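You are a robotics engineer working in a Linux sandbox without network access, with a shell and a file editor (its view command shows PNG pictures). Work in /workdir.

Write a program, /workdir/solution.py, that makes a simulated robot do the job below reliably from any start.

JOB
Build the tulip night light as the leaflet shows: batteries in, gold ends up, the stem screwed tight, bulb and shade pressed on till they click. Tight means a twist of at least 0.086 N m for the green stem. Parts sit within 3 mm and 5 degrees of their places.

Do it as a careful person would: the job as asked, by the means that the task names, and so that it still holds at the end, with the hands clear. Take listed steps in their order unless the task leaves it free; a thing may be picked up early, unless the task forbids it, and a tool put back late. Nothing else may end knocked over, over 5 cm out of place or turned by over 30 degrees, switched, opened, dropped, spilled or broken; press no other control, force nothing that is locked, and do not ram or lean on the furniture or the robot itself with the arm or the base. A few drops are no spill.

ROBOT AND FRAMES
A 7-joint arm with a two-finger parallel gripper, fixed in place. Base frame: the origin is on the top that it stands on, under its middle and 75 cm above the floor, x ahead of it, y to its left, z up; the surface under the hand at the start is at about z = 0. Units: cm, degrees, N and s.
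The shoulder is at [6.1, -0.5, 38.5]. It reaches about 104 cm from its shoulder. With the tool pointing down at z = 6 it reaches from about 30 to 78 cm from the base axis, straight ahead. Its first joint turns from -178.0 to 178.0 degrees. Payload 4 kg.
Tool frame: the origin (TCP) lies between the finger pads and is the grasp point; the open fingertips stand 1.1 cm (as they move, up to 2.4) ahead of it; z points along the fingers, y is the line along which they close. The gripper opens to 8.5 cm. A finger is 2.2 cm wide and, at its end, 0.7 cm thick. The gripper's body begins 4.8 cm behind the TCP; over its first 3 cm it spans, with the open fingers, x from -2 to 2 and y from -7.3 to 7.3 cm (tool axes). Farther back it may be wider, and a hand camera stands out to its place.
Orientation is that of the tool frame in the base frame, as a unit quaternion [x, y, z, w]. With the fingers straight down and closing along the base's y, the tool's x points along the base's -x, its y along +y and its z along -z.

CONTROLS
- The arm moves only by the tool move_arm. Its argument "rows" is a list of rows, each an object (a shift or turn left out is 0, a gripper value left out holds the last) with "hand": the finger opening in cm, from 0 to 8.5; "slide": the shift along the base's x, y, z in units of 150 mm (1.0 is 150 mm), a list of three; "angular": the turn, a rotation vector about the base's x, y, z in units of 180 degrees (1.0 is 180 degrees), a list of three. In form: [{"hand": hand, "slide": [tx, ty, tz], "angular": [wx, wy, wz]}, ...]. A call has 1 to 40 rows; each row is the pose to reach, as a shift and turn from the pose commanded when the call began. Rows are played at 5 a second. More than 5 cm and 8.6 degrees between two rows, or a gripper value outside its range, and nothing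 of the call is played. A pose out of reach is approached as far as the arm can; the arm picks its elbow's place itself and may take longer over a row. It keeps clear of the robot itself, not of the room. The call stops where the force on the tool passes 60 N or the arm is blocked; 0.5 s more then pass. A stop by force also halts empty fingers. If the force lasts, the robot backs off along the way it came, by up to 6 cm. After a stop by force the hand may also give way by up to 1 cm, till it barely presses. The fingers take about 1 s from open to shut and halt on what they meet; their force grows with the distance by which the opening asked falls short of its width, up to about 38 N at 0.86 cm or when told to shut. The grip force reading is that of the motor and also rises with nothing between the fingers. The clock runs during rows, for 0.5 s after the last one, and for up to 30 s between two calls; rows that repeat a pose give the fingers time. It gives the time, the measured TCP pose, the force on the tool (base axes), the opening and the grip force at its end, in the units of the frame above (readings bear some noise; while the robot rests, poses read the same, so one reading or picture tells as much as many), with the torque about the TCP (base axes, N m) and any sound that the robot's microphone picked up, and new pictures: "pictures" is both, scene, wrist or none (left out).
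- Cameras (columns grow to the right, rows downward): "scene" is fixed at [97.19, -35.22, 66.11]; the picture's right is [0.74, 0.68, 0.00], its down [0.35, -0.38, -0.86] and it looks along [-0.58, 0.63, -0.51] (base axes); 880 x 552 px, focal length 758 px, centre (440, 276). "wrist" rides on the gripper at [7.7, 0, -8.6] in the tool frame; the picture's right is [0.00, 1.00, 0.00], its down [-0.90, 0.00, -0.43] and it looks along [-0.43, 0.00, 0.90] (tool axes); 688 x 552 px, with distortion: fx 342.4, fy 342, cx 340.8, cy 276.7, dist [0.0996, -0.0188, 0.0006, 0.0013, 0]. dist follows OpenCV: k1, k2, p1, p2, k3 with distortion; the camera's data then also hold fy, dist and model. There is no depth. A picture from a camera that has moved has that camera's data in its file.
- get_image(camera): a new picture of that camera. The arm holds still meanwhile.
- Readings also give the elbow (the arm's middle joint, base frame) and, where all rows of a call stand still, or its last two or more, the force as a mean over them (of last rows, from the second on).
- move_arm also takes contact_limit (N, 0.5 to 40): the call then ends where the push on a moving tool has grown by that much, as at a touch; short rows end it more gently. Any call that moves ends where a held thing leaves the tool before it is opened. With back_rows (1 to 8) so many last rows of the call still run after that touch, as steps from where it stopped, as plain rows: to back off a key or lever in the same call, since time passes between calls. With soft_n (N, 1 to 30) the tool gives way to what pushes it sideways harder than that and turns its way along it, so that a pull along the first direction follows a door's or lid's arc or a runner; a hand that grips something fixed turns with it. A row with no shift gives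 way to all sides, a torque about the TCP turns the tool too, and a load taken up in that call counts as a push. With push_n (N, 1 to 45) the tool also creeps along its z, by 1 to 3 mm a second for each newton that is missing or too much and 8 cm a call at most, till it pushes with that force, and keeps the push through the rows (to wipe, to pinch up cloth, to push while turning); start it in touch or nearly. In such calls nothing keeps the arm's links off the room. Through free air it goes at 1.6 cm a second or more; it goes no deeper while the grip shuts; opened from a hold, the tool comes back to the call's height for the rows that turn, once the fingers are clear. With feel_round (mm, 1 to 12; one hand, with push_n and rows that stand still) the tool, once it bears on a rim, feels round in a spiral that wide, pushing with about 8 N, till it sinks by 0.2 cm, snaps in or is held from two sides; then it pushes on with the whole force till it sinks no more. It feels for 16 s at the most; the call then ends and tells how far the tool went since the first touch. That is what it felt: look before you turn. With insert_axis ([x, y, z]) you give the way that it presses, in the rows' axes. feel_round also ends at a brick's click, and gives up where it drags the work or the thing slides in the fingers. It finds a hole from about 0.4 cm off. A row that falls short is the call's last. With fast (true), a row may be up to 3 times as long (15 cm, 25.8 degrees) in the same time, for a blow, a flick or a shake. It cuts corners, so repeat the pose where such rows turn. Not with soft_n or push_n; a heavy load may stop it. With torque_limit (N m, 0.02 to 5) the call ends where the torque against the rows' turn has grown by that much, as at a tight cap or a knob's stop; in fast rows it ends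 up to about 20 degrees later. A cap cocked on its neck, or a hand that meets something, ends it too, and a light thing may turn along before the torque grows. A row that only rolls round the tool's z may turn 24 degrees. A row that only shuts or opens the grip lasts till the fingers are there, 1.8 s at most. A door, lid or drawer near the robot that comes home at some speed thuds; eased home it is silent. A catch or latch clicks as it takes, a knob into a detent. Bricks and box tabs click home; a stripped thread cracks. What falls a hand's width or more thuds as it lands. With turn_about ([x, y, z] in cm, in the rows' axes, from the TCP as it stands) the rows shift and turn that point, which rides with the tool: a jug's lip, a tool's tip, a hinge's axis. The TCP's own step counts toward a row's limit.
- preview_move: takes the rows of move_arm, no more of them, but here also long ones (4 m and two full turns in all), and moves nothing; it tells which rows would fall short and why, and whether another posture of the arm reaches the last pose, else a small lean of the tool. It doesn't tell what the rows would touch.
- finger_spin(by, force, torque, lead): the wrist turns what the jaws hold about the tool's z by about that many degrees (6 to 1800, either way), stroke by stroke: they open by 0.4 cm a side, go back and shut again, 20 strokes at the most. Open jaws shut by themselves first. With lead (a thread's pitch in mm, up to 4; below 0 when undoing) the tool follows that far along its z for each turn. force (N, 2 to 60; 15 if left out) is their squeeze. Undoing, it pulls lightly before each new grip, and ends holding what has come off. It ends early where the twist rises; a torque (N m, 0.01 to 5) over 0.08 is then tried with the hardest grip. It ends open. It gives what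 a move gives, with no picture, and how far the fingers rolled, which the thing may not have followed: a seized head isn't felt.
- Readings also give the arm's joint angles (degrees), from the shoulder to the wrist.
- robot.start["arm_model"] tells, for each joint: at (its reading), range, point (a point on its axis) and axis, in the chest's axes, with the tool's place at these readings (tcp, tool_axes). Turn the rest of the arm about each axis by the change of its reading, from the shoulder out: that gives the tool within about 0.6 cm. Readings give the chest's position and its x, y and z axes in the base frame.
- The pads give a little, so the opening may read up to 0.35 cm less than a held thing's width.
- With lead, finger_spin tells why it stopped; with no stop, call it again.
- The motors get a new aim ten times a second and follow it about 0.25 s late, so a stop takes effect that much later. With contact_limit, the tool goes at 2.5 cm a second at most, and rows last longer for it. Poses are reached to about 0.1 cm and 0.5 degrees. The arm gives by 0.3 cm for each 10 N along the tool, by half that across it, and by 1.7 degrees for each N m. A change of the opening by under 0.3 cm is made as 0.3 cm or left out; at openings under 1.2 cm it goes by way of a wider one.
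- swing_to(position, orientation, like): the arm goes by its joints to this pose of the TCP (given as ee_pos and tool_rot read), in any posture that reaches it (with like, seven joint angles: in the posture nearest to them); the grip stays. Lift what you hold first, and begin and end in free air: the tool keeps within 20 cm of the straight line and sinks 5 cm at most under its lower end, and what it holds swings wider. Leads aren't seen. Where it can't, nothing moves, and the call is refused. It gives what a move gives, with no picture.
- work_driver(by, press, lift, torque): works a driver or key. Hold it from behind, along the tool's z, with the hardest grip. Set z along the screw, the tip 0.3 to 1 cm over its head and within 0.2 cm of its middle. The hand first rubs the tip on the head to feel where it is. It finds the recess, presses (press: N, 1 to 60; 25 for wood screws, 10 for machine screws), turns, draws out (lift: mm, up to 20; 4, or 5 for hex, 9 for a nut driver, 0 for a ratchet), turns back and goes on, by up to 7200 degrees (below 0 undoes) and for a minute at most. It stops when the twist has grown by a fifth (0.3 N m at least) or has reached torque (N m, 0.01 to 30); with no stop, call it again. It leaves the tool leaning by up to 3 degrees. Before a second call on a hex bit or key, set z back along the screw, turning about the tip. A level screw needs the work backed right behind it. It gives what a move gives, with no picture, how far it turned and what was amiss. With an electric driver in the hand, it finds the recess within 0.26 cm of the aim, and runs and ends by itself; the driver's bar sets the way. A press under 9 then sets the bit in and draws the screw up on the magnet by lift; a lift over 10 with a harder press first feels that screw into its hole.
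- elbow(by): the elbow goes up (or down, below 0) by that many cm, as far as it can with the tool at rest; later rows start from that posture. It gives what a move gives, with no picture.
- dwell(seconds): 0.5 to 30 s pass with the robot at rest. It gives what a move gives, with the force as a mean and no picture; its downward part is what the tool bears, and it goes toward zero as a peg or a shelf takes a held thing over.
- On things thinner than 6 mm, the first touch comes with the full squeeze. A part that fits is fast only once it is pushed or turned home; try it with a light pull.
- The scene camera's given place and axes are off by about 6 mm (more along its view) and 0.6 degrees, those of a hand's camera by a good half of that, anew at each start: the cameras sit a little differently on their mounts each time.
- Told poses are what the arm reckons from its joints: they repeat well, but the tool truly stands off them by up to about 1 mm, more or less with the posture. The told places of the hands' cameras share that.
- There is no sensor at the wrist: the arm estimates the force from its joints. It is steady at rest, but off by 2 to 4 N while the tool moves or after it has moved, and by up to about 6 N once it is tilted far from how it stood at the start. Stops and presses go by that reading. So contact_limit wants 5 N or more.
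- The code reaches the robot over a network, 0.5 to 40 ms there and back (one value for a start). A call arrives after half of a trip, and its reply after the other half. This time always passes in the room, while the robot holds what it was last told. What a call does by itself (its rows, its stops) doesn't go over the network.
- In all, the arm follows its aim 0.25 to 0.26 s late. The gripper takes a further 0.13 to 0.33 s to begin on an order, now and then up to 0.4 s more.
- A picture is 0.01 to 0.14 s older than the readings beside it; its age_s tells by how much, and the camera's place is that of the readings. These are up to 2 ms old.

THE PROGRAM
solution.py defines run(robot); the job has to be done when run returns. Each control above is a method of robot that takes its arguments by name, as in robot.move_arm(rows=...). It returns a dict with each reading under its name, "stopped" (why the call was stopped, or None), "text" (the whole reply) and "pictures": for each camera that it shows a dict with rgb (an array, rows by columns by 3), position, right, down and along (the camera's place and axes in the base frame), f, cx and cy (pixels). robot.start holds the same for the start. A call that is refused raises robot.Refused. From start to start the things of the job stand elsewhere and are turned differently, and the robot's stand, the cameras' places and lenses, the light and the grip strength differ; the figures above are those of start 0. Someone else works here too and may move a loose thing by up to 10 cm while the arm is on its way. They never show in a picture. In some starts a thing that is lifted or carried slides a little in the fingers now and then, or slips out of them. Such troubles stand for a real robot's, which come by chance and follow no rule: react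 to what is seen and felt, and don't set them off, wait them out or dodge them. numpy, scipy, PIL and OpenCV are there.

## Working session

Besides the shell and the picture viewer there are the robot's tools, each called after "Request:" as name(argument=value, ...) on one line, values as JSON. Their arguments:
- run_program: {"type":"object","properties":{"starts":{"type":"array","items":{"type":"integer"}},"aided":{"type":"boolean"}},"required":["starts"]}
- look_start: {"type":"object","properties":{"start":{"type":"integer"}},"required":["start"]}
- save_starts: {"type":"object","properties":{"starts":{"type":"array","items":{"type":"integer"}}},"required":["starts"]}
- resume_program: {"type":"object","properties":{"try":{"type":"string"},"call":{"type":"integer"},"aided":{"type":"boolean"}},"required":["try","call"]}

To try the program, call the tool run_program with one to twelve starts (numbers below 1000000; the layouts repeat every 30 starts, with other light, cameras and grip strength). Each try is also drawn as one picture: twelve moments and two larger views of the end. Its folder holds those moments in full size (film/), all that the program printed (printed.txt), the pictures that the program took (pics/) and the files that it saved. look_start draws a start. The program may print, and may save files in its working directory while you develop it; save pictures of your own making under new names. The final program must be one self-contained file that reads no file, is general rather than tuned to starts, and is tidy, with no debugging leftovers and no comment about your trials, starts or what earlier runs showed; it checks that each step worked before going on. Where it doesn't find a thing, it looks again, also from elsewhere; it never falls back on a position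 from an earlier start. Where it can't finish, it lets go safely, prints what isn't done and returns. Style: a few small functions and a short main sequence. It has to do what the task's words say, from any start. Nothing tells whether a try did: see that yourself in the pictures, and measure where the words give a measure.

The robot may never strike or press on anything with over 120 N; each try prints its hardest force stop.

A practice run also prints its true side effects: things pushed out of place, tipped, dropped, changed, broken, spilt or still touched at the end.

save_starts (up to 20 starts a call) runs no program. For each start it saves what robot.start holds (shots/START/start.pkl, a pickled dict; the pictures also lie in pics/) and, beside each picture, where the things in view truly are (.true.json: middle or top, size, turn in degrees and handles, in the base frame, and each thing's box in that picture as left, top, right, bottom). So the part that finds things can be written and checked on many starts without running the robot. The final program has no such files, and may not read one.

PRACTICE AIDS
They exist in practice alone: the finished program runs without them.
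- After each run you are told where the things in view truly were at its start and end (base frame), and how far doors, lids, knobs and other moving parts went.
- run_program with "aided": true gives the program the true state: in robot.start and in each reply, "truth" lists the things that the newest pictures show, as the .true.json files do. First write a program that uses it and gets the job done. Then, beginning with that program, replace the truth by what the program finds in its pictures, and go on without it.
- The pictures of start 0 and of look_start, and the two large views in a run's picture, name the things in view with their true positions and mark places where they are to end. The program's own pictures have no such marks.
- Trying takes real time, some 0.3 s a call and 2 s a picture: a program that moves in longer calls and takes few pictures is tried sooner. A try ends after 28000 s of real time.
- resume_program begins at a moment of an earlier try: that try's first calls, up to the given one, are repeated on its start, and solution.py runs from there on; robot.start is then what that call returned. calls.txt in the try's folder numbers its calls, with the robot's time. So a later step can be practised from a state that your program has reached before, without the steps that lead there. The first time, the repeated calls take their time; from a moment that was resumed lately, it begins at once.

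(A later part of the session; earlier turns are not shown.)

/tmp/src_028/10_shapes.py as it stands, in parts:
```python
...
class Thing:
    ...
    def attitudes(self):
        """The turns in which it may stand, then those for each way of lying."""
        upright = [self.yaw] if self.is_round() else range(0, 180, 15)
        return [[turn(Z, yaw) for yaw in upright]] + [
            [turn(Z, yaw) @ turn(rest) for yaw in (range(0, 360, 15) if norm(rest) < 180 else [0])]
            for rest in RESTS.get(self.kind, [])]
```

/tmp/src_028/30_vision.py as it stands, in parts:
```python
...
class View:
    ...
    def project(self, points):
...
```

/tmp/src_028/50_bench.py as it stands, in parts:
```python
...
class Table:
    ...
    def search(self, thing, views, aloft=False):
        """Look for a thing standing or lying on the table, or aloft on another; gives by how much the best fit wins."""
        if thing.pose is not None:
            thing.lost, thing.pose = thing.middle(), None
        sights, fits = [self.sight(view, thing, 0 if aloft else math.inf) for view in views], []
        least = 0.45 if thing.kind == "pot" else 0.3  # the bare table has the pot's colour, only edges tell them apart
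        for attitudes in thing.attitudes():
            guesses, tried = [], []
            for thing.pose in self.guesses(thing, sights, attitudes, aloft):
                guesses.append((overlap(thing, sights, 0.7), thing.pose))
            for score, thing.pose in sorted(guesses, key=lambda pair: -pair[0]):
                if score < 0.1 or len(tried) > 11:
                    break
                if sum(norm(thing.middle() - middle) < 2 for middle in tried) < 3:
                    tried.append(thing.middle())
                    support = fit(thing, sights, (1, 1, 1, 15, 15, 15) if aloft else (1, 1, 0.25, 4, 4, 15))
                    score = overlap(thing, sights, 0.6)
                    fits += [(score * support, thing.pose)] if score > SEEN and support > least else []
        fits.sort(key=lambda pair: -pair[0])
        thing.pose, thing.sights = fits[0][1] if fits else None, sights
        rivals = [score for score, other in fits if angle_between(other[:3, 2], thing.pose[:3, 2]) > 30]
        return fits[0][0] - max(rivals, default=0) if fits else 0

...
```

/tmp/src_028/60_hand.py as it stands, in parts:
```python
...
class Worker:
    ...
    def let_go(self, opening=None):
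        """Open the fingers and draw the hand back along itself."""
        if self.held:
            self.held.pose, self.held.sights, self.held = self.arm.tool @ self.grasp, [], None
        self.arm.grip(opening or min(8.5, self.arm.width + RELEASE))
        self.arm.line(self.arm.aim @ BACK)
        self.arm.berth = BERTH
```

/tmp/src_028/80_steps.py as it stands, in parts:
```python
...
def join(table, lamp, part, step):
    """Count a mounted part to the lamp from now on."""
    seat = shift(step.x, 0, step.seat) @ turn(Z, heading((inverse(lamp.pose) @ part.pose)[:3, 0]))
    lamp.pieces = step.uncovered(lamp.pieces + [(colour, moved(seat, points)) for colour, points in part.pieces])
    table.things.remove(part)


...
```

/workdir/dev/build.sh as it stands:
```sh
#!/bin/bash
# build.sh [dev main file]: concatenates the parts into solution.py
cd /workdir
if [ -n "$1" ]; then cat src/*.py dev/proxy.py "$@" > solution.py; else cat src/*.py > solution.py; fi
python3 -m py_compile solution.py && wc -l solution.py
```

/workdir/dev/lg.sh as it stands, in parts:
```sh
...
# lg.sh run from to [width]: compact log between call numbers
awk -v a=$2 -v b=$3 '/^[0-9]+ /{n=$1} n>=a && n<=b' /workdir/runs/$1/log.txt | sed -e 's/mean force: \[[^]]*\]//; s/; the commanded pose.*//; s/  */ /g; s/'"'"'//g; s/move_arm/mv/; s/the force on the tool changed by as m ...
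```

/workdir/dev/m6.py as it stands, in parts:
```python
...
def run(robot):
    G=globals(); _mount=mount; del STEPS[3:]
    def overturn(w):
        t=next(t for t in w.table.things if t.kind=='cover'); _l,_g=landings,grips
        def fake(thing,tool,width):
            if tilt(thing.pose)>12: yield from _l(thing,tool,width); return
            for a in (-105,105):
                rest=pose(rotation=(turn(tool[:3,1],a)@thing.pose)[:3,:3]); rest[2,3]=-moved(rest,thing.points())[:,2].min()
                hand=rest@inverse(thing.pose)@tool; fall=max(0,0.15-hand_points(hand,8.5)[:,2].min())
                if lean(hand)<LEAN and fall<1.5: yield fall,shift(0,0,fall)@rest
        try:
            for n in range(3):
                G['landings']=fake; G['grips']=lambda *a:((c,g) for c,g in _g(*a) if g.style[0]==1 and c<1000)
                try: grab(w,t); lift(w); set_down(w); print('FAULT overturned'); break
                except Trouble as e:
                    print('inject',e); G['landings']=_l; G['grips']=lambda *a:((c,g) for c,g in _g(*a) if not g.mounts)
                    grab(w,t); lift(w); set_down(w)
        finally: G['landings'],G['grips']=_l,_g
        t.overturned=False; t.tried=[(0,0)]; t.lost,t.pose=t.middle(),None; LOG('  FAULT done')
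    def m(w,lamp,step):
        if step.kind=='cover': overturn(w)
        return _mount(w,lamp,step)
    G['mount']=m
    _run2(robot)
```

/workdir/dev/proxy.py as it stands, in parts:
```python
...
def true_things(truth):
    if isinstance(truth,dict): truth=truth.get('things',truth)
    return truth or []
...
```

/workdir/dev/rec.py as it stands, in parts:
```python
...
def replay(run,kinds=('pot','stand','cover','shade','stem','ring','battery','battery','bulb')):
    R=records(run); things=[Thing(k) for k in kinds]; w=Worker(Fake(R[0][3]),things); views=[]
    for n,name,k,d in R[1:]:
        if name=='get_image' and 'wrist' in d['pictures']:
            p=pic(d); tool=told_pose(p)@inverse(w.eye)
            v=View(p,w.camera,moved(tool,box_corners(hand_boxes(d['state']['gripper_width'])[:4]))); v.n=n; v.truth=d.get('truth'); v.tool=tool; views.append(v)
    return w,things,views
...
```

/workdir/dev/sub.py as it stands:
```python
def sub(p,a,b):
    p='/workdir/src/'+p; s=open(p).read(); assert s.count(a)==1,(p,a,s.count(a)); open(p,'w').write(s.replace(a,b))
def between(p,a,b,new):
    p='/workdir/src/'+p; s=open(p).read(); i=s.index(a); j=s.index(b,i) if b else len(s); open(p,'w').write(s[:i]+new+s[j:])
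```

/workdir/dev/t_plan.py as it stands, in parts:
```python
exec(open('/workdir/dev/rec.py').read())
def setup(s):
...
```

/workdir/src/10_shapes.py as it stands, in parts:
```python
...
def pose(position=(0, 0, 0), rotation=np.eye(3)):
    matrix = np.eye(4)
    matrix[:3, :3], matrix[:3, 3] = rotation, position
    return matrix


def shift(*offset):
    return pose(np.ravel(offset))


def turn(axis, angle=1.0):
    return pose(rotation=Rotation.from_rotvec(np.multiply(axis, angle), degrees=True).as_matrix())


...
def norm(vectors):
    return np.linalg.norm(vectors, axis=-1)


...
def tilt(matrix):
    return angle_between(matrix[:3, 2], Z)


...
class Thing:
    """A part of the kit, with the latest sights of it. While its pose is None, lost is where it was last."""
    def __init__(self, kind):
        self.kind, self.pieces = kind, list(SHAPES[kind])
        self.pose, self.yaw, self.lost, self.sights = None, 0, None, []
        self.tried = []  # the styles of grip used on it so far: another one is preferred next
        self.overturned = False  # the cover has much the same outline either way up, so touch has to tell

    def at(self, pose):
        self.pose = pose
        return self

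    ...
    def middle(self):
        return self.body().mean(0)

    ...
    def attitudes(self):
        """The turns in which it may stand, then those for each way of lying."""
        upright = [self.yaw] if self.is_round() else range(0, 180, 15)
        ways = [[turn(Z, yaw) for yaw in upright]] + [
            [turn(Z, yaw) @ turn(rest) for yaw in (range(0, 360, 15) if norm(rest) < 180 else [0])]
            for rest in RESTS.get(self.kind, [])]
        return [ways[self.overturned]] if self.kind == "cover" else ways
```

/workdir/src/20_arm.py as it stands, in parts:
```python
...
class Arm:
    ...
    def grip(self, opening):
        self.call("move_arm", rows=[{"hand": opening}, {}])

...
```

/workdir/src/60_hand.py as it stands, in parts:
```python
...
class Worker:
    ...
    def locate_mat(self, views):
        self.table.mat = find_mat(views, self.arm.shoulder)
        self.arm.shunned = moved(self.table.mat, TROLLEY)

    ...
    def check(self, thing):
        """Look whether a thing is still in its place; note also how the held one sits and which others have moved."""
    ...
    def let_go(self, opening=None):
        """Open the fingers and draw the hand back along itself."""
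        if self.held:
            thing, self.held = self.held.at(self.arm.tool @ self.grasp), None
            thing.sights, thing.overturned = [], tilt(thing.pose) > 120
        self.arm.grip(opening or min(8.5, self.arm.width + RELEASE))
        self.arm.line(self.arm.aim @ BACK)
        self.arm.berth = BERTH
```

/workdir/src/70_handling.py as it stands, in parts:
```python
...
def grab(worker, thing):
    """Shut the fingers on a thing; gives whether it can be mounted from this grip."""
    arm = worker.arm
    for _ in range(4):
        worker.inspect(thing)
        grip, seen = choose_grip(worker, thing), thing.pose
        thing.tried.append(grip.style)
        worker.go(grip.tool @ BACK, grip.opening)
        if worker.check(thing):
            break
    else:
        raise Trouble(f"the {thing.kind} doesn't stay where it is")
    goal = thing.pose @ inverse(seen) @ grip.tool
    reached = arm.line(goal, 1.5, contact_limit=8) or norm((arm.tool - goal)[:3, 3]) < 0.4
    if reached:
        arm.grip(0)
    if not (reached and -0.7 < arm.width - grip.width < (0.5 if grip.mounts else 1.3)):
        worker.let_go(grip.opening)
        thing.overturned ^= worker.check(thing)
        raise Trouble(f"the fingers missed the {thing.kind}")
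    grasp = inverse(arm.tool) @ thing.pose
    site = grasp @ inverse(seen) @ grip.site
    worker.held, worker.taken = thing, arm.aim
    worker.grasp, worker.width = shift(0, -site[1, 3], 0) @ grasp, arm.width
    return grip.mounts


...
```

```bash
cd /workdir; n=$(grep -n "RESTAGE', 'lean 60" runs/030_start12/log.txt | head -1 | cut -d: -f1); sed -n "$n,+16p" runs/030_start12/log.txt | sed -e 's/mean force: \[[^]]*\]//; s/; the commanded pose.*//; s/  */ /g' | cut -c1-230; echo; n=$(grep -n "stopped in row 6" runs/030_start2/log.txt | head -1 | cut -d: -f1); sed -n "$((n-8)),+14p" runs/030_start2/log.txt | sed -e 's/mean force: \[[^]]*\]//; s/; the commanded pose.*//; s/  */ /g' | cut -c1-230; echo;  sed -n '/FAULT done/,$p' runs/030_start5/log.txt | grep -B3 -A1 "fingers missed\|lean 60" | sed -e 's/mean force: \[[^]]*\]//; s/; the commanded pose.*//; s/  */ /g' | cut -c1-200 | head -30
```

```text
 >> choose_grip ('cover', 'RESTAGE', 'lean 60', 'w', 8.0, 8.5, '[ 61.61 -13.43 3.19]') [2.8s]
133 move_arm {'rows': 3} t282 [ 64.83 -14.12 22.5 ] F [1.5, 0.4, 0.1] w8.53 q [-13, 49, 0, 65, 0, 66, 0] 
134 swing_to {} t285 [ 67.09 -13.81 14.91] F [0.8, -0.2, 0.6] w8.53 q [-13, 47, 0, 90, -1, 22, 0] 
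135 swing_to {} t288 [ 64.32 -13.17 14.83] F [-0.4, -1.2, -0.1] w8.53 q [-13, 45, 0, 116, -2, -21, 0] 
136 swing_to {} t291 [ 57.33 -12.28 22.53] F [0.2, -2.1, -0.1] w8.53 q [-13, 43, -1, 142, -3, -65, 0] 
137 move_arm {'rows': 7, 'contact_limit': 15} t298 [ 56.62 -12.09 6.17] F [1.1, -3.1, 1.2] w8.53 q [-12, 76, 0, 134, -2, -90, -2] 
138 picture
 >> update (True, 'cover [ 61.73 -13.45 2.3 ] tilt 180.0 ERR [-0.17 0.15 -0. ] true tilt 180', 'ov 0.77') [0.1s]
139 move_arm {'rows': 5, 'contact_limit': 8} t301 [ 58.91 -12.73 4.99] F [-0.4, -1.1, 2.8] w8.53 q [-12, 76, 0, 129, -3, -85, -1] stopped in row 3: the force on the tool changed by as much as was asked
140 move_arm {'rows': 2} t302 [ 58.91 -12.73 4.99] F [-1.3, -1.9, 3.8] w8.53 q [-12, 76, 0, 129, -3, -85, -1] 
141 move_arm {'rows': 4} t303 [ 53.86 -11.29 7.74] F [0.5, -2.7, -0.1] w8.53 q [-12, 76, 0, 140, -3, -96, -2] 
142 picture
 >> update (True, 'cover [ 61.69 -13.42 2.3 ] tilt 180.0 ERR [-0.21 0.18 -0. ] true tilt 180', 'ov 0.81') [0.1s]
143 move_arm {'rows': 3} t304 [ 54.44 -11.36 10.76] F [-0.8, -1.8, 0.4] w8.53 q [-12, 70, 0, 142, -3, -92, -2] 
 >> recover [0.0s]
144 move_arm {'rows': 5} t306 [ 57.48 -11.92 22.33] F [0.0, -2.8, -0.3] w8.53 q [-12, 43, 0, 142, -4, -65, 0] 
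145 swing_to {} t309 [ 64.66 -12.65 14.61] F [0.0, -0.7, -0.7] w8.53 q [-12, 45, -1, 116, -3, -22, 0] 

213 picture
 >> search ('cover [47.13 35.22 2.27] tilt 174.3 ERR [-0.07 0.02 -0.03] true tilt 180', 'lead 0.31', 'ov 0.81', 3, '') [0.2s]
 >> inspect ('cover [47.23 35.26 2.3 ] tilt 180.0 ERR [0.03 0.06 0. ] true tilt 180', 'ov 0.81') [0.6s]
 >> choose_grip ('cover', 'RESTAGE', 'lean 60', 'w', 8.0, 8.5, '[47.15 35.13 3.19]') [2.7s]
214 move_arm {'rows': 3} t426 [49.67 37.39 22.5 ] F [-1.1, 0.6, -0.2] w8.53 q [40, 45, -1, 73, 0, 62, 0] 
215 swing_to {} t429 [58.19 30.28 15.52] F [0.4, 0.2, -0.7] w8.53 q [32, 44, 0, 96, 14, 20, 1] 
216 swing_to {} t432 [55.55 28.43 14.59] F [-0.4, 1.5, 0.2] w8.53 q [23, 44, -2, 119, 27, -22, 4] 
217 swing_to {} t435 [44.56 30.66 22.5 ] F [0.4, 0.6, -0.2] w8.53 q [14, 43, -2, 141, 42, -62, 4] 
218 move_arm {'rows': 7, 'contact_limit': 15} t441 [44.58 30.71 9.19] F [-0.5, 1.2, 1.3] w8.53 q [15, 69, -1, 135, 38, -77, 18] stopped in row 6: the force on the tool changed by as much as was asked
219 move_arm {'rows': 3} t442 [44.51 30.64 12.11] F [-1.7, 1.5, 0.1] w8.53 q [15, 64, -2, 137, 38, -75, 16] 
 >> recover [0.0s]
220 move_arm {'rows': 5} t444 [44.53 30.6 23.9 ] F [-0.8, 1.0, -1.1] w8.53 q [13, 40, -4, 141, 43, -59, 3] 
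221 swing_to {} t447 [55.47 28.71 16.49] F [-1.3, 1.7, -0.2] w8.53 q [22, 41, -3, 118, 30, -18, 10] 
222 swing_to {} t450 [57.42 31. 17.36] F [0.6, 1.0, -0.2] w8.53 q [32, 42, -2, 96, 16, 23, 18] 
223 swing_to {} t453 [48.37 38.56 24. ] F [0.0, 0.2, -0.7] w8.53 q [42, 44, -1, 73, 1, 63, 28] 

 >> search ('cover NONE [[55.5, -5.9, 2.3]]', 'lead 0.00', '', 3, 'ALOFT') [0.0s]
 >> search ('cover [55.36 -5.89 2.3 ] tilt 179.9 ERR [-0.14 0.01 -0. ] true tilt 180', 'lead 0.64', 'ov 0.84', 3, '') [0.2s]
 >> inspect ('cover [55.36 -5.89 2.3 ] tilt 180.0 ERR [-0.14 0.01 -0. ] true tilt 180', 'ov 0.90') [0.5s]
 >> choose_grip ('cover', 'RESTAGE', 'lean 60', 'w', 8.0, 8.5, '[55.4 -6.04 3.19]') [2.7s]
145 swing_to {} t283 [57.05 -8.59 15.41] F [1.9, 0.0, -0.5] w8.52 q [-22, 59, -2, 64, -18, 79, 56] 
```

View /workdir/runs/030_start6/film.png

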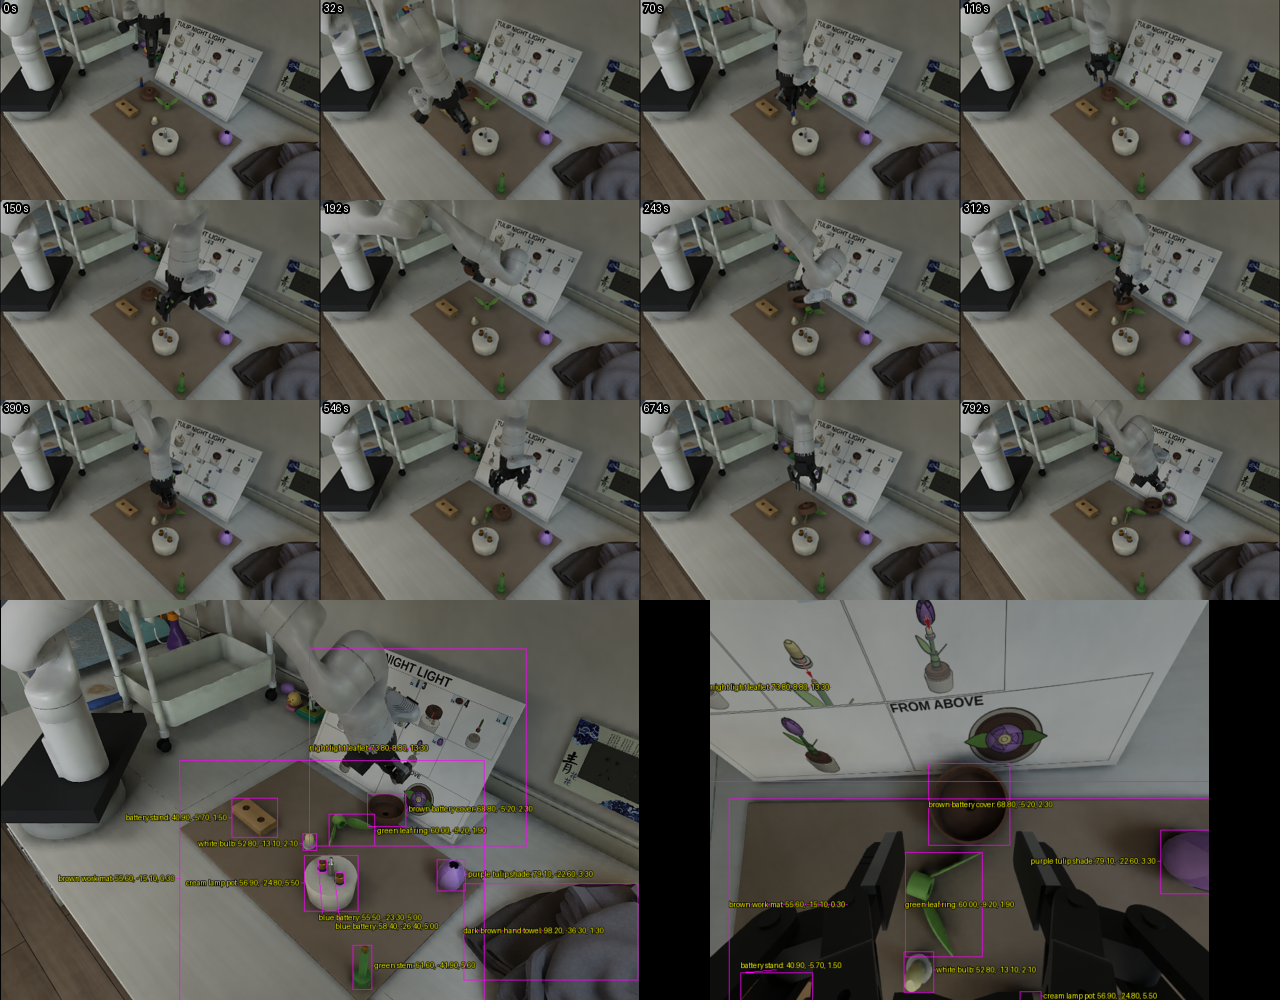

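```bash
cd /workdir; cat > /tmp/e6.py <<'EOF'
exec(open('/workdir/dev/sub.py').read())
sub('10_shapes.py','''        self.overturned = False  # the cover has much the same outline either way up, so touch has to tell
''','''        self.misses = []  # its middle and axis as they seemed each time that the fingers missed it
''')
sub('10_shapes.py','''        ways = [[turn(Z, yaw) for yaw in upright]] + [''','''        return [[turn(Z, yaw) for yaw in upright]] + [''')
sub('10_shapes.py','''        return [ways[self.overturned]] if self.kind == "cover" else ways
''','''
    def odds(self):
        """How credible its pose is. The cover has much the same outline either way up, but is mostly upright."""
        misses = sum(norm(self.middle() - middle) < 2.5 and self.pose[:3, 2] @ axis > 0.7 for middle, axis in self.misses)
        return 0.65 ** misses * (0.8 if self.kind == "cover" and tilt(self.pose) > 90 else 1)
''')
sub('60_hand.py','''            thing, self.held = self.held.at(self.arm.tool @ self.grasp), None
            thing.sights, thing.overturned = [], tilt(thing.pose) > 120
''','''            self.held.pose, self.held.sights, self.held = self.arm.tool @ self.grasp, [], None
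''')
sub('70_handling.py','''        worker.let_go(grip.opening)
        thing.overturned ^= worker.check(thing)
''','''        thing.misses.append((thing.middle(), thing.pose[:3, 2]))
        worker.let_go(grip.opening)
''')
sub('50_bench.py','''fits += [(score * support, thing.pose)] if''','''fits += [(score * support * thing.odds(), thing.pose)] if''')
EOF
python3 /tmp/e6.py; dev/build.sh;  awk 'length>120{print FILENAME": "FNR": "length}' src/*.py
cat > dev/t_flip.py <<'EOF'
exec(open('/workdir/dev/rec.py').read())
for run in sys.argv[1:]:
    w,things,views=replay(run,('cover',)); t=things[0]; w.locate_mat(views[:2]); out=[]; prev=[]
    for v in views:
        c=[x for x in true_things(v.truth) if x['name'].endswith('cover') and x['centre'][2]<2.5]
        if not c: prev=[]; continue
        c=c[0]; p=v.project(np.array(c['centre']))
        if not(60<p[0]<620 and 50<p[1]<400): continue
        if prev and norm(np.subtract(prev[-1][1],c['centre']))>0.2: prev=[]
        prev=prev[-1:]+[(v,c['centre'])]
        for vs,aloft in (([v],False),([a for a,_ in prev],False),([a for a,_ in prev],True)):
            if len(vs)<2 and (aloft or vs is not None and len(out) and out[-1][0]==v.n): continue
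            if aloft: w.table.things.append(Thing('stand').at(shift(c['centre'][0],c['centre'][1],-0.5)))
            t.pose=None; lead=w.table.search(t,vs,aloft)
            if aloft: w.table.things.pop()
            if t.pose is not None and norm(t.middle()[:2]-c['centre'][:2])<3: out.append((v.n,'A' if aloft else len(vs),c['tilt']>90,(tilt(t.pose)>90)==(c['tilt']>90),lead))
        if len(out)>40: break
    s=''
    for inv in (False,True):
        for k in (1,2,'A'):
            o=[x for x in out if x[1]==k and x[2]==inv]
            if o: s+=' %s%s: %d/%d min %.2f;'%('inv' if inv else 'up',k,sum(x[3] for x in o),len(o),min(x[4]*(1 if x[3] else -1) for x in o))
    print(run,s,flush=True)
EOF
ls runs | grep "^02[679]\|^030" > /tmp/l; (head -13 /tmp/l | xargs timeout 560 python3 dev/t_flip.py & tail -n +14 /tmp/l | xargs timeout 560 python3 dev/t_flip.py; wait)
```

```text
1430 solution.py
src/10_shapes.py: 234: 122
026_start11  up1: 3/3 min 0.25; up2: 2/2 min 0.18; upA: 2/2 min 0.22;
027_start40  up1: 6/6 min 0.21; up2: 5/5 min 0.15; upA: 5/5 min 0.09;
026_start12  up1: 8/8 min 0.19; up2: 7/7 min 0.02; upA: 7/7 min 0.06;
027_start52  up1: 13/14 min -0.30; up2: 13/14 min -0.30; upA: 13/13 min 0.13;
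026_start19  up1: 13/13 min 0.17; up2: 12/12 min 0.10; upA: 12/12 min 0.04;
026_start2  up1: 4/5 min -0.32; up2: 4/4 min 0.12; upA: 4/4 min 0.13;
027_start53  up1: 16/16 min 0.14; up2: 14/14 min 0.01; upA: 11/11 min 0.12;
026_start20  up1: 8/8 min 0.16; up2: 7/7 min 0.08; upA: 7/7 min 0.07;
027_start57  up1: 11/11 min 0.19; up2: 10/10 min 0.09; upA: 10/10 min 0.08;
026_start27  up1: 5/5 min 0.17; up2: 4/4 min 0.09; upA: 4/4 min 0.10;
027_start58  up1: 8/8 min 0.29; up2: 7/7 min 0.13; upA: 7/7 min 0.13;
026_start28  up1: 5/5 min 0.28; up2: 5/5 min 0.06; upA: 5/5 min 0.07;
026_start5  up1: 5/5 min 0.24; up2: 5/5 min 0.14; upA: 5/5 min 0.12;
029_start608  up1: 12/13 min -0.01; up2: 15/15 min 0.11; upA: 13/13 min 0.08;
027_start30  up1: 11/12 min -0.57; up2: 12/12 min 0.14; upA: 10/10 min 0.05;
029_start626  up1: 11/11 min 0.15; up2: 11/11 min 0.08; upA: 11/11 min 0.07; inv1: 2/4 min -0.07; inv2: 1/3 min -0.02; invA: 2/3 min -0.04;
027_start31  up1: 3/3 min 0.16; up2: 2/2 min 0.11; upA: 2/2 min 0.11;
030_start0  up1: 8/9 min -0.45; up2: 9/9 min 0.10; upA: 7/7 min 0.16;
027_start32  up1: 3/3 min 0.18; up2: 2/2 min 0.08; upA: 2/2 min 0.07;
030_start1  up1: 5/5 min 0.14; up2: 5/5 min 0.02; upA: 5/5 min 0.06; inv1: 8/10 min -0.23; inv2: 7/8 min -0.31; invA: 8/9 min -0.01;
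027_start35  up1: 10/11 min -0.34; up2: 10/11 min -0.51; upA: 9/11 min -0.51;
030_start12  up1: 2/2 min 0.20; up2: 2/2 min 0.17; upA: 2/2 min 0.19; inv1: 13/13 min 0.01; inv2: 11/12 min -0.06; invA: 9/12 min -0.37;
027_start39  up1: 13/14 min -0.42; up2: 14/15 min -0.00; upA: 13/14 min -0.01;
030_start2  up1: 3/3 min 0.36; up2: 3/3 min 0.21; upA: 2/2 min 0.18; inv1: 11/12 min -0.09; inv2: 10/11 min -0.06; invA: 10/11 min -0.08;
030_start5  up1: 8/8 min 0.21; up2: 9/9 min 0.15; upA: 9/9 min 0.11; inv1: 5/6 min -0.03; inv2: 5/5 min 0.09; invA: 5/5 min 0.05;
030_start6  up1: 7/7 min 0.15; up2: 8/8 min 0.11; upA: 8/8 min 0.08; inv1: 4/5 min -0.03; inv2: 4/5 min -0.00; invA: 1/5 min -0.12;
```

```bash
cd /workdir; cat > /tmp/e7.py <<'EOF'
exec(open('/workdir/dev/sub.py').read())
between('10_shapes.py','    def odds(self):','    def ZZZ','') if 0 else None
s=open('/workdir/src/10_shapes.py').read(); i=s.index('    def odds(self):')
s=s[:i]+'''    def odds(self):
        """How credible its pose is. The cover has much the same outline either way up, but comes upright."""
        prior = 1 if self.kind != "cover" or tilt(self.pose) < 90 else 0.8 if self.tried else 0.2
        return prior * 0.65 ** sum(norm(self.middle() - middle) < 2.5 and self.pose[:3, 2] @ axis > 0.7
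                                   for middle, axis in self.misses)
'''
open('/workdir/src/10_shapes.py','w').write(s)
EOF
python3 /tmp/e7.py; head -4 src/20_arm.py; sed -i 's/; del STEPS\[3:\]//; s/        if step.kind==.cover.: overturn(w)/        if step.kind=="stem": raise Trouble("TEST DONE")\n&/' dev/m6.py; dev/build.sh dev/m2.py dev/m6.py; tail -8 dev/m6.py
```

```text
# ---------------------------------------------------------------- the arm

1534 solution.py
        finally: G['landings'],G['grips']=_l,_g
        t.overturned=False; t.tried=[(0,0)]; t.lost,t.pose=t.middle(),None; LOG('  FAULT done')
    def m(w,lamp,step):
        if step.kind=="stem": raise Trouble("TEST DONE")
        if step.kind=='cover': overturn(w)
        return _mount(w,lamp,step)
    G['mount']=m
    _run2(robot)
```

Request:
run_program(starts=[2,6,12,7,10,11], aided=true)

```text
start 2: the program ran to its end; ended at 395 s after 182 calls; force stops 0; side effects: none; picture: runs/031_start2/film.png
truly, at the start (base frame, cm): cream lamp pot middle [63.0, 30.5, 5.5], turned 72.0 degrees; blue battery middle [49.5, 25.0, 3.1], turned -8.0 degrees; blue battery middle [44.7, 38.1, 3.1], turned -151.0 degrees; brown battery cover middle [25.9, 39.7, 2.3], turned 131.0 degrees; green leaf ring middle [39.3, 16.5, 3.8], turned -40.0 degrees; green stem middle [41.9, 26.6, 5.6], turned 39.0 degrees; white bulb middle [74.0, 40.5, 2.1], turned 157.0 degrees; purple tulip shade middle [51.8, 13.8, 3.3], turned 47.0 degrees; brown work mat middle [49.6, 28.8, 0.3], turned 0.0 degrees; battery stand middle [32.6, 24.7, 1.5], turned 0.0 degrees
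truly, at the end (base frame, cm): cream lamp pot middle [63.0, 30.5, 5.5], turned 72.0 degrees; brown battery cover middle [63.0, 30.4, 7.5], turned 167.0 degrees; green leaf ring middle [39.3, 16.5, 3.8], turned -40.0 degrees; green stem middle [41.9, 26.6, 5.6], turned 39.0 degrees; white bulb middle [66.0, 17.4, 2.1], turned 157.0 degrees; purple tulip shade middle [51.8, 13.8, 3.3], turned 47.0 degrees; brown work mat middle [49.6, 28.8, 0.3], turned 0.0 degrees; night light leaflet middle [49.3, 57.5, 13.3], turned 1.0 degrees; battery stand middle [32.6, 24.7, 1.5], turned 0.0 degrees; dark brown hand towel middle [100.1, 43.8, 1.3], its own corners [[113.4, 52.1, 0.3], [103.4, 23.6, 0.4], [108.3, 28.6, 0.4], [115.9, 50.0, 0.9]], 27% lying open; slate grey hand towel middle [107.3, 31.6, 6.6], its own corners [[102.9, 47.0, 8.8], [104.6, 11.8, -1.5], [118.7, 15.9, 6.9], [121.5, 48.9, 0.3]], 26% lying open
truly, parts that move: trolley castor turns from 0 (shut) to 360 (open) degrees: 0 at the start, 0 to 0 on the way, 0 at the end; trolley wheel turns from 0 (shut) to 360 (open) degrees: 0 at the start, 0 to 0 on the way, 0 at the end; trolley castor turns from 0 (shut) to 360 (open) degrees: 0 at the start, 0 to 0 on the way, 0 at the end; trolley castor turns from 0 (shut) to 360 (open) degrees: 0 at the start, 0 to 0 on the way, 0 at the end
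FAULT overturned
Stopped because TEST DONE. Not mounted: stem, ring, bulb, shade.
time 394.8 calls 180

start 6: the program ran to its end; ended at 414 s after 181 calls; force stops 0; side effects: none; picture: runs/031_start6/film.png
truly, at the start (base frame, cm): cream lamp pot middle [56.9, -24.8, 5.5], turned -44.0 degrees; blue battery middle [49.3, -28.3, 3.1], turned 139.0 degrees; blue battery middle [46.1, 10.2, 3.1], turned -14.0 degrees; brown battery cover middle [50.3, 3.4, 2.3], turned -46.0 degrees; green leaf ring middle [58.0, -4.5, 3.8], turned -178.0 degrees; green stem middle [61.6, -41.9, 5.6], turned 157.0 degrees; white bulb middle [52.8, -13.1, 2.1], turned -45.0 degrees; purple tulip shade middle [79.1, -22.6, 3.3], turned -168.0 degrees; brown work mat middle [55.6, -15.1, 0.3], turned -46.0 degrees; battery stand middle [40.9, -5.7, 1.5], turned -46.0 degrees; night light leaflet middle [73.8, 8.8, 13.3], turned -45.0 degrees
truly, at the end (base frame, cm): cream lamp pot middle [56.9, -24.8, 5.5], turned -44.0 degrees; brown battery cover middle [56.9, -24.9, 7.5], turned 10.0 degrees; green leaf ring middle [58.0, -4.5, 3.8], turned -178.0 degrees; green stem middle [61.6, -41.9, 5.6], turned 157.0 degrees; white bulb middle [52.8, -13.1, 2.1], turned -45.0 degrees; purple tulip shade middle [67.2, -14.5, 3.3], turned -168.0 degrees; brown work mat middle [55.6, -15.1, 0.3], turned -46.0 degrees; battery stand middle [40.9, -5.7, 1.5], turned -46.0 degrees; night light leaflet middle [73.8, 8.8, 13.3], turned -45.0 degrees
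truly, parts that move: trolley castor turns from 0 (shut) to 360 (open) degrees: 0 at the start, 0 to 0 on the way, 0 at the end; trolley wheel turns from 0 (shut) to 360 (open) degrees: 0 at the start, 0 to 0 on the way, 0 at the end; trolley castor turns from 0 (shut) to 360 (open) degrees: 0 at the start, 0 to 0 on the way, 0 at the end; trolley castor turns from 0 (shut) to 360 (open) degrees: 0 at the start, 0 to 0 on the way, 0 at the end
FAULT overturned
Stopped because TEST DONE. Not mounted: stem, ring, bulb, shade.
time 414.2 calls 181

start 12: the program ran to its end; ended at 302 s after 136 calls; force stops 0; side effects: none; picture: runs/031_start12/film.png
truly, at the start (base frame, cm): cream lamp pot middle [40.1, -20.4, 5.5], turned 151.0 degrees; blue battery middle [44.5, -28.5, 3.1], turned 60.0 degrees; blue battery middle [49.0, -23.9, 3.1], turned -138.0 degrees; brown battery cover middle [59.7, -3.3, 2.3], turned -47.0 degrees; green leaf ring middle [69.1, -34.0, 3.8], turned -133.0 degrees; green stem middle [52.8, -21.5, 5.6], turned -162.0 degrees; white bulb middle [58.6, -16.8, 2.1], turned -152.0 degrees; purple tulip shade middle [66.2, -22.0, 3.3], turned -47.0 degrees; cream trolley middle [25.7, 36.3, 38.2], turned -45.0 degrees; battery stand middle [37.6, -5.2, 1.5], turned -43.0 degrees; toy panda middle [56.9, 33.6, 5.0], turned -45.0 degrees; trolley castor middle [19.3, 17.0, 2.8], turned to 0.0 degrees (shut 0.0, open 360.0); trolley wheel middle [19.0, 16.6, 1.5], turned to 0.0 degrees (shut 0.0, open 360.0); green toy stand middle [56.5, 33.2, 0.9], turned -42.0 degrees; yellow toy chick middle [51.0, 36.9, 2.5], turned -35.0 degrees; brown work mat middle [52.8, -13.9, 0.3], turned -43.0 degrees
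truly, at the end (base frame, cm): cream lamp pot middle [40.1, -20.4, 5.5], turned 151.0 degrees; brown battery cover middle [40.2, -20.4, 7.5], turned 111.0 degrees; green leaf ring middle [69.1, -34.0, 3.8], turned -133.0 degrees; green stem middle [52.8, -21.5, 5.6], turned -162.0 degrees; white bulb middle [58.6, -16.8, 2.1], turned -152.0 degrees; purple tulip shade middle [66.2, -22.0, 3.3], turned -47.0 degrees; brown work mat middle [52.8, -13.9, 0.3], turned -43.0 degrees; battery stand middle [37.6, -5.2, 1.5], turned -43.0 degrees
truly, parts that move: trolley castor turns from 0 (shut) to 360 (open) degrees: 0 at the start, 0 to 0 on the way, 0 at the end; trolley wheel turns from 0 (shut) to 360 (open) degrees: 0 at the start, 0 to 0 on the way, 0 at the end
FAULT overturned
Stopped because TEST DONE. Not mounted: stem, ring, bulb, shade.
time 301.8 calls 135

start 7: the program ran to its end; ended at 479 s after 214 calls; force stops 0; side effects: none; picture: runs/031_start7/film.png
truly, at the start (base frame, cm): cream lamp pot middle [67.5, -15.1, 5.5], turned 26.0 degrees; blue battery middle [36.4, -10.6, 3.1], turned -25.0 degrees; blue battery middle [39.6, -20.0, 3.1], turned -65.0 degrees; brown battery cover middle [52.7, 0.6, 2.3], turned -106.0 degrees; green leaf ring middle [55.4, -30.8, 3.8], turned -105.0 degrees; green stem middle [63.1, -25.3, 5.6], turned 77.0 degrees; white bulb middle [55.1, -20.9, 2.1], turned 169.0 degrees; purple tulip shade middle [70.7, -34.3, 3.3], turned 62.0 degrees; battery stand middle [45.6, -12.4, 1.5], turned -43.0 degrees
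truly, at the end (base frame, cm): cream lamp pot middle [67.3, -15.3, 5.5], turned 23.0 degrees; brown battery cover middle [67.3, -15.3, 7.5], turned -91.0 degrees; green leaf ring middle [55.4, -30.8, 3.8], turned -105.0 degrees; green stem middle [63.1, -25.3, 5.6], turned 77.0 degrees; white bulb middle [55.1, -20.9, 2.1], turned 169.0 degrees; purple tulip shade middle [64.9, -36.1, 3.3], turned 62.0 degrees; night light leaflet middle [83.7, -0.7, 13.3], turned -45.0 degrees; brown work mat middle [60.7, -21.1, 0.3], turned -43.0 degrees; battery stand middle [45.6, -12.4, 1.5], turned -43.0 degrees
truly, parts that move: top white drawer unit drawer slides from 0 (shut) to 475 (open) mm: 0 at the start, 0 to 0 on the way, 0 at the end; trolley castor turns from 0 (shut) to 360 (open) degrees: 0 at the start, 0 to 0 on the way, 0 at the end; trolley wheel turns from 0 (shut) to 360 (open) degrees: 0 at the start, 0 to 0 on the way, 0 at the end; trolley wheel turns from 0 (shut) to 360 (open) degrees: 0 at the start, 0 to 0 on the way, 0 at the end; trolley wheel turns from 0 (shut) to 360 (open) degrees: 0 at the start, 0 to 0 on the way, 0 at the end; second white drawer unit drawer slides from 0 (shut) to 475 (open) mm: -0 at the start, -0 to -0 on the way, -0 at the end; third white drawer unit drawer slides from 0 (shut) to 475 (open) mm: 0 at the start, 0 to 0 on the way, 0 at the end; trolley wheel turns from 0 (shut) to 360 (open) degrees: 0 at the start, 0 to 0 on the way, 0 at the end
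FAULT overturned
Stopped because TEST DONE. Not mounted: stem, ring, bulb, shade.
time 479.1 calls 214

start 10: the program ran to its end; ended at 403 s after 177 calls; force stops 0; side effects: none; picture: runs/031_start10/film.png
truly, at the start (base frame, cm): cream lamp pot middle [56.2, -34.7, 5.5], turned 54.0 degrees; blue battery middle [46.8, -27.4, 3.1], turned -28.0 degrees; blue battery middle [45.7, -6.0, 3.1], turned 103.0 degrees; brown battery cover middle [50.8, 0.3, 2.3], turned -149.0 degrees; green leaf ring middle [63.2, -13.9, 3.8], turned -173.0 degrees; green stem middle [64.6, -39.5, 5.6], turned -139.0 degrees; white bulb middle [60.1, -25.4, 2.1], turned -112.0 degrees; purple tulip shade middle [78.4, -30.1, 3.3], turned 52.0 degrees; battery stand middle [45.9, -12.5, 1.5], turned -44.0 degrees; brown work mat middle [60.8, -21.5, 0.3], turned -44.0 degrees
truly, at the end (base frame, cm): cream lamp pot middle [56.2, -34.6, 5.5], turned 55.0 degrees; brown battery cover middle [56.2, -34.6, 7.5], turned 157.0 degrees; green leaf ring middle [63.2, -13.9, 3.8], turned -173.0 degrees; green stem middle [64.6, -39.5, 5.6], turned -139.0 degrees; white bulb middle [60.1, -25.4, 2.1], turned -112.0 degrees; purple tulip shade middle [71.2, -23.4, 3.3], turned 52.0 degrees; brown work mat middle [60.8, -21.5, 0.3], turned -44.0 degrees; battery stand middle [45.9, -12.4, 1.5], turned -44.0 degrees
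truly, parts that move: trolley castor turns from 0 (shut) to 360 (open) degrees: 0 at the start, 0 to 0 on the way, 0 at the end; trolley wheel turns from 0 (shut) to 360 (open) degrees: 0 at the start, 0 to 0 on the way, 0 at the end
FAULT overturned
Stopped because TEST DONE. Not mounted: stem, ring, bulb, shade.
time 402.9 calls 177

start 11: the program ran to its end; ended at 443 s after 199 calls; force stops 0; side effects: none; picture: runs/031_start11/film.png
truly, at the start (base frame, cm): cream lamp pot middle [48.0, 27.8, 5.5], turned 20.0 degrees; blue battery middle [39.1, 40.2, 3.1], turned 144.0 degrees; blue battery middle [51.7, 14.6, 3.1], turned 41.0 degrees; brown battery cover middle [27.1, 17.2, 2.3], turned 92.0 degrees; green leaf ring middle [67.1, 40.1, 3.8], turned 97.0 degrees; green stem middle [78.5, 39.3, 5.0], turned -105.0 degrees; white bulb middle [61.3, 14.3, 2.1], turned 90.0 degrees; purple tulip shade middle [70.9, 25.2, 3.3], turned -128.0 degrees; brown work mat middle [48.0, 29.5, 0.3], turned 0.0 degrees; battery stand middle [31.0, 25.5, 1.5], turned 0.0 degrees; top white drawer unit drawer middle [62.0, 11.9, -11.1], slid to 0.0 (shut 0.0, open 47.5)
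truly, at the end (base frame, cm): cream lamp pot middle [48.0, 27.8, 5.5], turned 20.0 degrees; brown battery cover middle [48.1, 27.8, 7.5], turned 51.0 degrees; green leaf ring middle [67.1, 40.1, 3.8], turned 97.0 degrees; green stem middle [54.9, 40.0, 5.6], turned -25.0 degrees; white bulb middle [61.3, 14.3, 2.1], turned 90.0 degrees; purple tulip shade middle [70.9, 25.2, 3.3], turned -128.0 degrees; brown work mat middle [48.0, 29.5, 0.3], turned 0.0 degrees; night light leaflet middle [50.0, 57.5, 13.3], turned 0.0 degrees; battery stand middle [31.0, 25.5, 1.5], turned 0.0 degrees; top white drawer unit drawer middle [62.0, 11.9, -11.1], slid to 0.0 (shut 0.0, open 47.5)
truly, parts that move: top white drawer unit drawer slides from 0 (shut) to 475 (open) mm: 0 at the start, 0 to 0 on the way, 0 at the end; trolley wheel turns from 0 (shut) to 360 (open) degrees: 0 at the start, 0 to 0 on the way, 0 at the end; trolley castor turns from 0 (shut) to 360 (open) degrees: 0 at the start, 0 to 0 on the way, 0 at the end; trolley wheel turns from 0 (shut) to 360 (open) degrees: 0 at the start, 0 to 0 on the way, 0 at the end; trolley wheel turns from 0 (shut) to 360 (open) degrees: 0 at the start, 0 to 0 on the way, 0 at the end
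FAULT overturned
the arm stopped on its way: stopped in row 4: the held thing left the tool; the commanded pose is now the measured one
the cover slipped out of the fingers
Stopped because TEST DONE. Not mounted: stem, ring, bulb, shade.
time 443.2 calls 199
```

```bash
cd /workdir; for s in 2 6 12 7 10 11; do echo == $s $(sed -n '/FAULT done/,$p' runs/031_start$s/log.txt | grep ">> choose_grip\|>> inspect.*cover\|TROUBLE" | sed -E "s/.*inspect.* tilt ([0-9]+)\.[0-9] ERR.*true tilt ([0-9]+).*/T\1\/\2/; s/.*choose_grip \('cover', '(.)[A-Za-z]*', 'lean ([0-9]+)', 'w', ([0-9.]+).*/\1@\2w\3/; s/.*TROUBLE.*/!/"); done; n=$(grep -n "held thing left" runs/031_start11/log.txt | head -1 | cut -d: -f1); sed -n "$((n-10)),+13p" runs/031_start11/log.txt | sed -e 's/mean force: \[[^]]*\]//; s/; the commanded pose.*//; s/  */ /g' | cut -c1-200; echo; grep -h -B2 "^[0-9].*held thing left" runs/029*/log.txt runs/027*/log.txt | grep "^[0-9].*\(move_arm\|swing\)" | sed -e 's/mean force: \[[^]]*\]//; s/; the commanded pose.*//; s/  */ /g; s/q \[[^]]*\]//' | cut -c1-170
```

```text
== 2 T180/180 R@10w8.0 T180/180 R@60w8.0 T0/0 m@0w3.05 !
== 6 T179/180 R@9w8.0 T180/180 R@60w8.0 T0/0 m@0w3.05 !
== 12 T159/160 R@40w8.0 T8/8 m@8w3.05 !
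== 7 T180/180 R@0w8.0 T180/180 R@60w8.0 T0/0 m@0w3.05 !
== 10 T180/180 R@0w8.0 T180/180 R@60w8.0 T0/0 m@0w3.05 !
== 11 T180/180 R@10w8.0 T180/180 R@60w8.0 T0/0 m@0w3.05 ! ! T0/0 m@0w3.05 !
 >> choose_grip ('cover', 'mounts', 'lean 0', 'w', 3.05, 5.449999999999999, '[31.22 37.31 5.5 ]') [1.5s]
163 move_arm {'rows': 2} t383 [31.16 38.66 19.97] F [-0.8, 0.5, -1.5] w5.44 q [57, 35, 0, 100, 0, 45, -28] 
164 move_arm {'rows': 4, 'contact_limit': 15} t387 [31.18 37.33 11.5 ] F [0.4, -1.2, -2.0] w5.44 q [53, 43, -4, 105, 5, 32, -16] 
165 picture
 >> update (True, 'cover [31.23 37.31 2.3 ] tilt 0.0 ERR [0.13 0.01 0. ] true tilt 0', 'ov 0.95') [0.1s]
166 move_arm {'rows': 5, 'contact_limit': 8} t390 [31.22 37.27 5.53] F [-1.0, 0.0, -0.2] w5.44 q [54, 51, -3, 106, 6, 24, -16] 
167 move_arm {'rows': 2} t392 [31.21 37.27 5.54] F [-1.8, -0.5, -0.1] w3.03 q [54, 51, -3, 106, 6, 24, -16] 
168 move_arm {'rows': 4} t393 [31.23 37.26 9.53] F [0.5, 1.3, -1.9] w2.96 q [53, 46, -4, 106, 5, 29, -16] 
169 picture
 >> check_grasp ('cover [31.4 37.23 6.44] tilt 0.3 ERR [0.2 0.03 0.14] true tilt 0', 'ov 0.92', 'grasp [ 0.01 -0. 4.78] axis [-0. 0. -1.]') [0.5s]
170 move_arm {'rows': 4} t395 [31.19 37.36 16.51] F [-0.3, 1.3, -0.3] w0.00 q [53, 38, -5, 104, 5, 39, -15] stopped in row 4: the held thing left the tool
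 !! insert TROUBLE the arm stopped on its way: stopped in row 4: the held thing left the tool
171 move_arm {'rows': 3} t396 [31.22 37.32 19.52] F [-1.4, -0.6, -0.5] w0.00 q [52, 34, -5, 102, 4, 44, -15] 
172 picture

77 move_arm {'rows': 4} t186 [ 42.86 -20.2 16.53] F [0.7, -1.0, 0.7] w3.56  heard: thud | stopped in row 4: the held thing left the tool
217 move_arm {'rows': 4} t461 [48.41 2.19 16.5 ] F [-1.0, -1.3, 1.7] w0.00  stopped in row 4: the held thing left the tool
27 move_arm {'rows': 4, 'contact_limit': 15} t70 [ 35.08 -13.57 12.7 ] F [1.9, 1.5, 2.0] w0.00  stopped in row 2: the held thing left the tool
22 move_arm {'rows': 6, 'contact_limit': 8} t65 [29.36 -7.11 8.85] F [-0.2, 0.8, 0.1] w3.35  
23 move_arm {'rows': 2} t67 [29.37 -7.2 8.86] F [0.3, -1.5, 0.2] w1.01  
24 move_arm {'rows': 4} t68 [29.4 -7.1 12.88] F [2.3, 0.5, -2.5] w0.00  stopped in row 4: the held thing left the tool
211 move_arm {'rows': 5, 'contact_limit': 8} t435 [53.06 -1.09 3.39] F [-0.1, -2.4, -0.4] w3.64  
212 move_arm {'rows': 2} t437 [53.07 -1.1 3.39] F [-0.1, -2.7, -0.1] w1.15  
213 move_arm {'rows': 4} t438 [53.12 -1.11 7.38] F [-1.3, -1.1, 0.0] w0.00  stopped in row 4: the held thing left the tool
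```

```bash
cd /workdir; python3 - <<'EOF'
import glob,re
for f in sorted(glob.glob('runs/02[479]_*/log.txt')+glob.glob('runs/031*/log.txt')):
    L=open(f).read().split('\n')
    for i,l in enumerate(L):
        if "choose_grip ('cover', 'mounts'" in l:
            ws=[];gz=[]
            for m in L[i+1:i+45]:
                if 'choose_grip' in m or '>> insert' in m: break
                x=re.search(r' w([0-9.]+) q',m)
                if x and float(x[1])<4: ws.append(x[1])
                x=re.search(r"grasp \[ *\S+ +\S+ +([0-9.]+)",m)
                if x: gz.append(x[1])
            print(f[5:-8],' '.join(ws[:9]),'|',' '.join(gz))
EOF
```

```text
024_start304 2.92 2.92 2.92 2.92 2.92 2.92 2.92 2.92 | 4.78 4.75 4.75
024_start307 2.96 2.96 2.96 2.96 2.96 2.96 2.96 2.96 | 4.85 4.85 4.84
024_start310 3.00 3.00 3.00 3.00 3.00 3.00 3.00 3.00 2.89 | 4.86 4.87 4.87
024_start311 3.09 3.09 3.09 3.09 3.09 3.09 3.09 3.09 | 4.87 4.86 4.86
024_start317 3.08 3.08 3.08 3.08 3.08 3.08 3.08 3.08 | 4.78 4.78 4.76
024_start321 3.07 3.07 3.07 3.07 3.07 3.07 3.07 3.07 | 4.87 4.85 4.85
024_start322 2.88 2.88 2.88 2.88 2.88 2.88 2.88 2.88 | 4.81 4.83 4.82
024_start323 3.00 3.00 3.00 3.00 3.00 3.00 3.00 3.00 | 4.82 4.84 4.84
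024_start324 3.04 3.04 3.04 3.04 3.04 3.04 3.04 3.04 | 5.08 5.1 5.11
024_start327 3.04 3.04 3.04 3.04 3.04 3.04 3.04 | 4.79 4.79
024_start327 3.08 3.08 3.08 3.08 3.08 3.08 3.08 3.08 | 4.85 4.78 4.78
024_start328 2.97 2.97 2.97 2.97 2.97 2.97 2.97 2.97 | 4.84 4.83 4.82
024_start329 3.00 3.00 3.00 3.00 3.00 3.00 3.00 | 4.85 4.82
024_start329 3.00 3.00 3.00 3.00 3.00 3.00 3.00 3.00 | 4.79 4.81 4.82
027_start30 2.87 2.87 2.87 2.87 2.87 2.87 2.87 2.87 | 4.88 4.8 4.8
027_start31 2.84 2.84 2.84 2.84 2.84 2.84 2.84 2.84 | 4.81 4.83 4.84
027_start32 3.08 3.08 3.08 3.08 3.08 3.08 3.08 3.08 | 4.82 4.78 4.76
027_start35 3.07 3.07 3.07 3.07 3.07 3.07 3.07 3.07 | 4.79 4.79 4.78
027_start39 3.10 3.10 3.10 3.10 3.10 3.10 3.10 3.10 | 4.88 4.82 4.78
027_start40 3.00 3.00 3.00 3.00 3.00 3.00 3.00 3.00 | 4.86 4.87 4.87
027_start52 0.00 | 
027_start52 2.83 2.83 2.83 2.83 2.83 2.83 2.83 2.83 | 4.86 4.83 4.84
027_start53 3.08 3.08 3.08 3.08 3.08 3.08 3.08 | 4.85 4.9
027_start53 3.08 3.08 3.08 3.08 3.08 3.08 3.08 3.08 3.08 | 4.94 4.94 4.94
027_start57 3.04 3.04 3.04 3.04 3.04 3.04 3.04 | 4.86 4.85
027_start57 3.08 3.08 3.08 3.08 3.08 3.08 3.08 3.08 | 4.86 4.87 4.88
027_start58 2.94 2.94 2.88 2.88 3.78 0.00 0.00 0.00 | 4.89
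027_start58 2.85 2.85 2.85 2.85 2.85 2.85 2.85 2.85 | 4.87 4.85 4.85
029_start608 2.87 2.87 2.87 2.87 2.87 2.87 2.87 2.87 | 4.79 4.79 4.79
029_start626 2.88 2.88 0.00 0.00 0.00 | 4.79
031_start10 3.07 3.07 3.07 3.07 3.07 3.07 3.07 3.07 3.07 | 4.86 4.88 4.87
031_start11 3.03 2.96 0.00 0.00 0.00 | 4.78
031_start11 2.99 2.99 2.99 2.99 2.99 2.99 2.99 2.99 | 4.78 4.81 4.8
031_start12 3.04 3.04 3.04 3.04 3.04 3.04 3.04 3.04 3.04 | 5.29 5.14 5.12
031_start2 2.96 2.96 2.96 2.96 2.93 2.93 2.93 2.93 | 4.76 4.77 4.77
031_start6 3.09 3.09 3.09 3.09 3.09 3.09 3.09 3.09 | 4.83 4.84 4.84
031_start7 3.05 3.05 3.05 3.05 3.05 3.05 3.05 3.05 | 4.77 4.78 4.79
```

```bash
cd /workdir; dev/build.sh; awk 'length>120{print FILENAME": "FNR": "length}' src/*.py; tail -14 dev/t_plan.py; (timeout 560 python3 dev/t_plan.py 3 8 14 16 25 & timeout 560 python3 dev/t_plan.py 17 26 29 13 19 24; wait) | sed -E 's/ \[[0-9. ]*\]//g; s/ fall -?0.0//g; s/ w[0-9.]* lean /@/g' | cut -c1-260
```

```text
1431 solution.py
        low=on_lamp(w,lamp,step,step.seat,spin); w.arm.line(low)
        f=w.table.to_furniture(w.arm.links(low)),w.table.to_furniture(hand_points(low,g.width))
        if f[0]<8 or f[1]<3 or w.arm.strain(low)>2: out.append('%s furn %.1f %.1f strain %.1f'%(step.kind,*f,w.arm.strain(low)))
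        w.let_go(); join(w.table,lamp,t,step)
if __name__=='__main__' and sys.argv[0].endswith('t_plan.py'):
  for s in map(int,sys.argv[1:]):
    w=setup(s); out=[]
    try:
        for t in sorted([t for t in w.table.things if t.kind!='stand'],key=lambda t:['pot','battery','cover','stem','ring','bulb','shade'].index(t.kind)):
            if not handle(w,t,out): out.append('FAILED')
        build(w,out)
    except Trouble as e: out.append('TROUBLE %s'%e)
    except IndexError: out.append('nopot')
    print(s,np.min(w.worst or [0],0),' | '.join(out),flush=True)
3 shade 109>12@42>58
17 bulb 0>0@10>10 | shade 180>109@20>51 | shade 109>0@51>60
8 stem 0>0@10>10 | shade 109>12@51>48
26 stem 86>86@56>56 | stem 86>0@36>50 | bulb 0>0@10>10 | shade 0>0@20>20
14 battery 0>0@20>20 | shade 90>90@42>42 | shade 90>0@30>60
16 battery 0>0@20>20 | ring 0>0@30>30 | shade 90>0@30>60
29 battery 0>0@20>20 | cover 5>0@16>20 | stem 96>96@26>26 | stem 96>0@46>50
25 shade 109>12@42>58
13 battery 0>0@20>20 | battery 90>90@10>10 | battery 90>0@40>50 | shade 0>0@20>20
19 pot 6>0@6>0
24 pot 7>0@7>0 | shade 0>0@30>30
```

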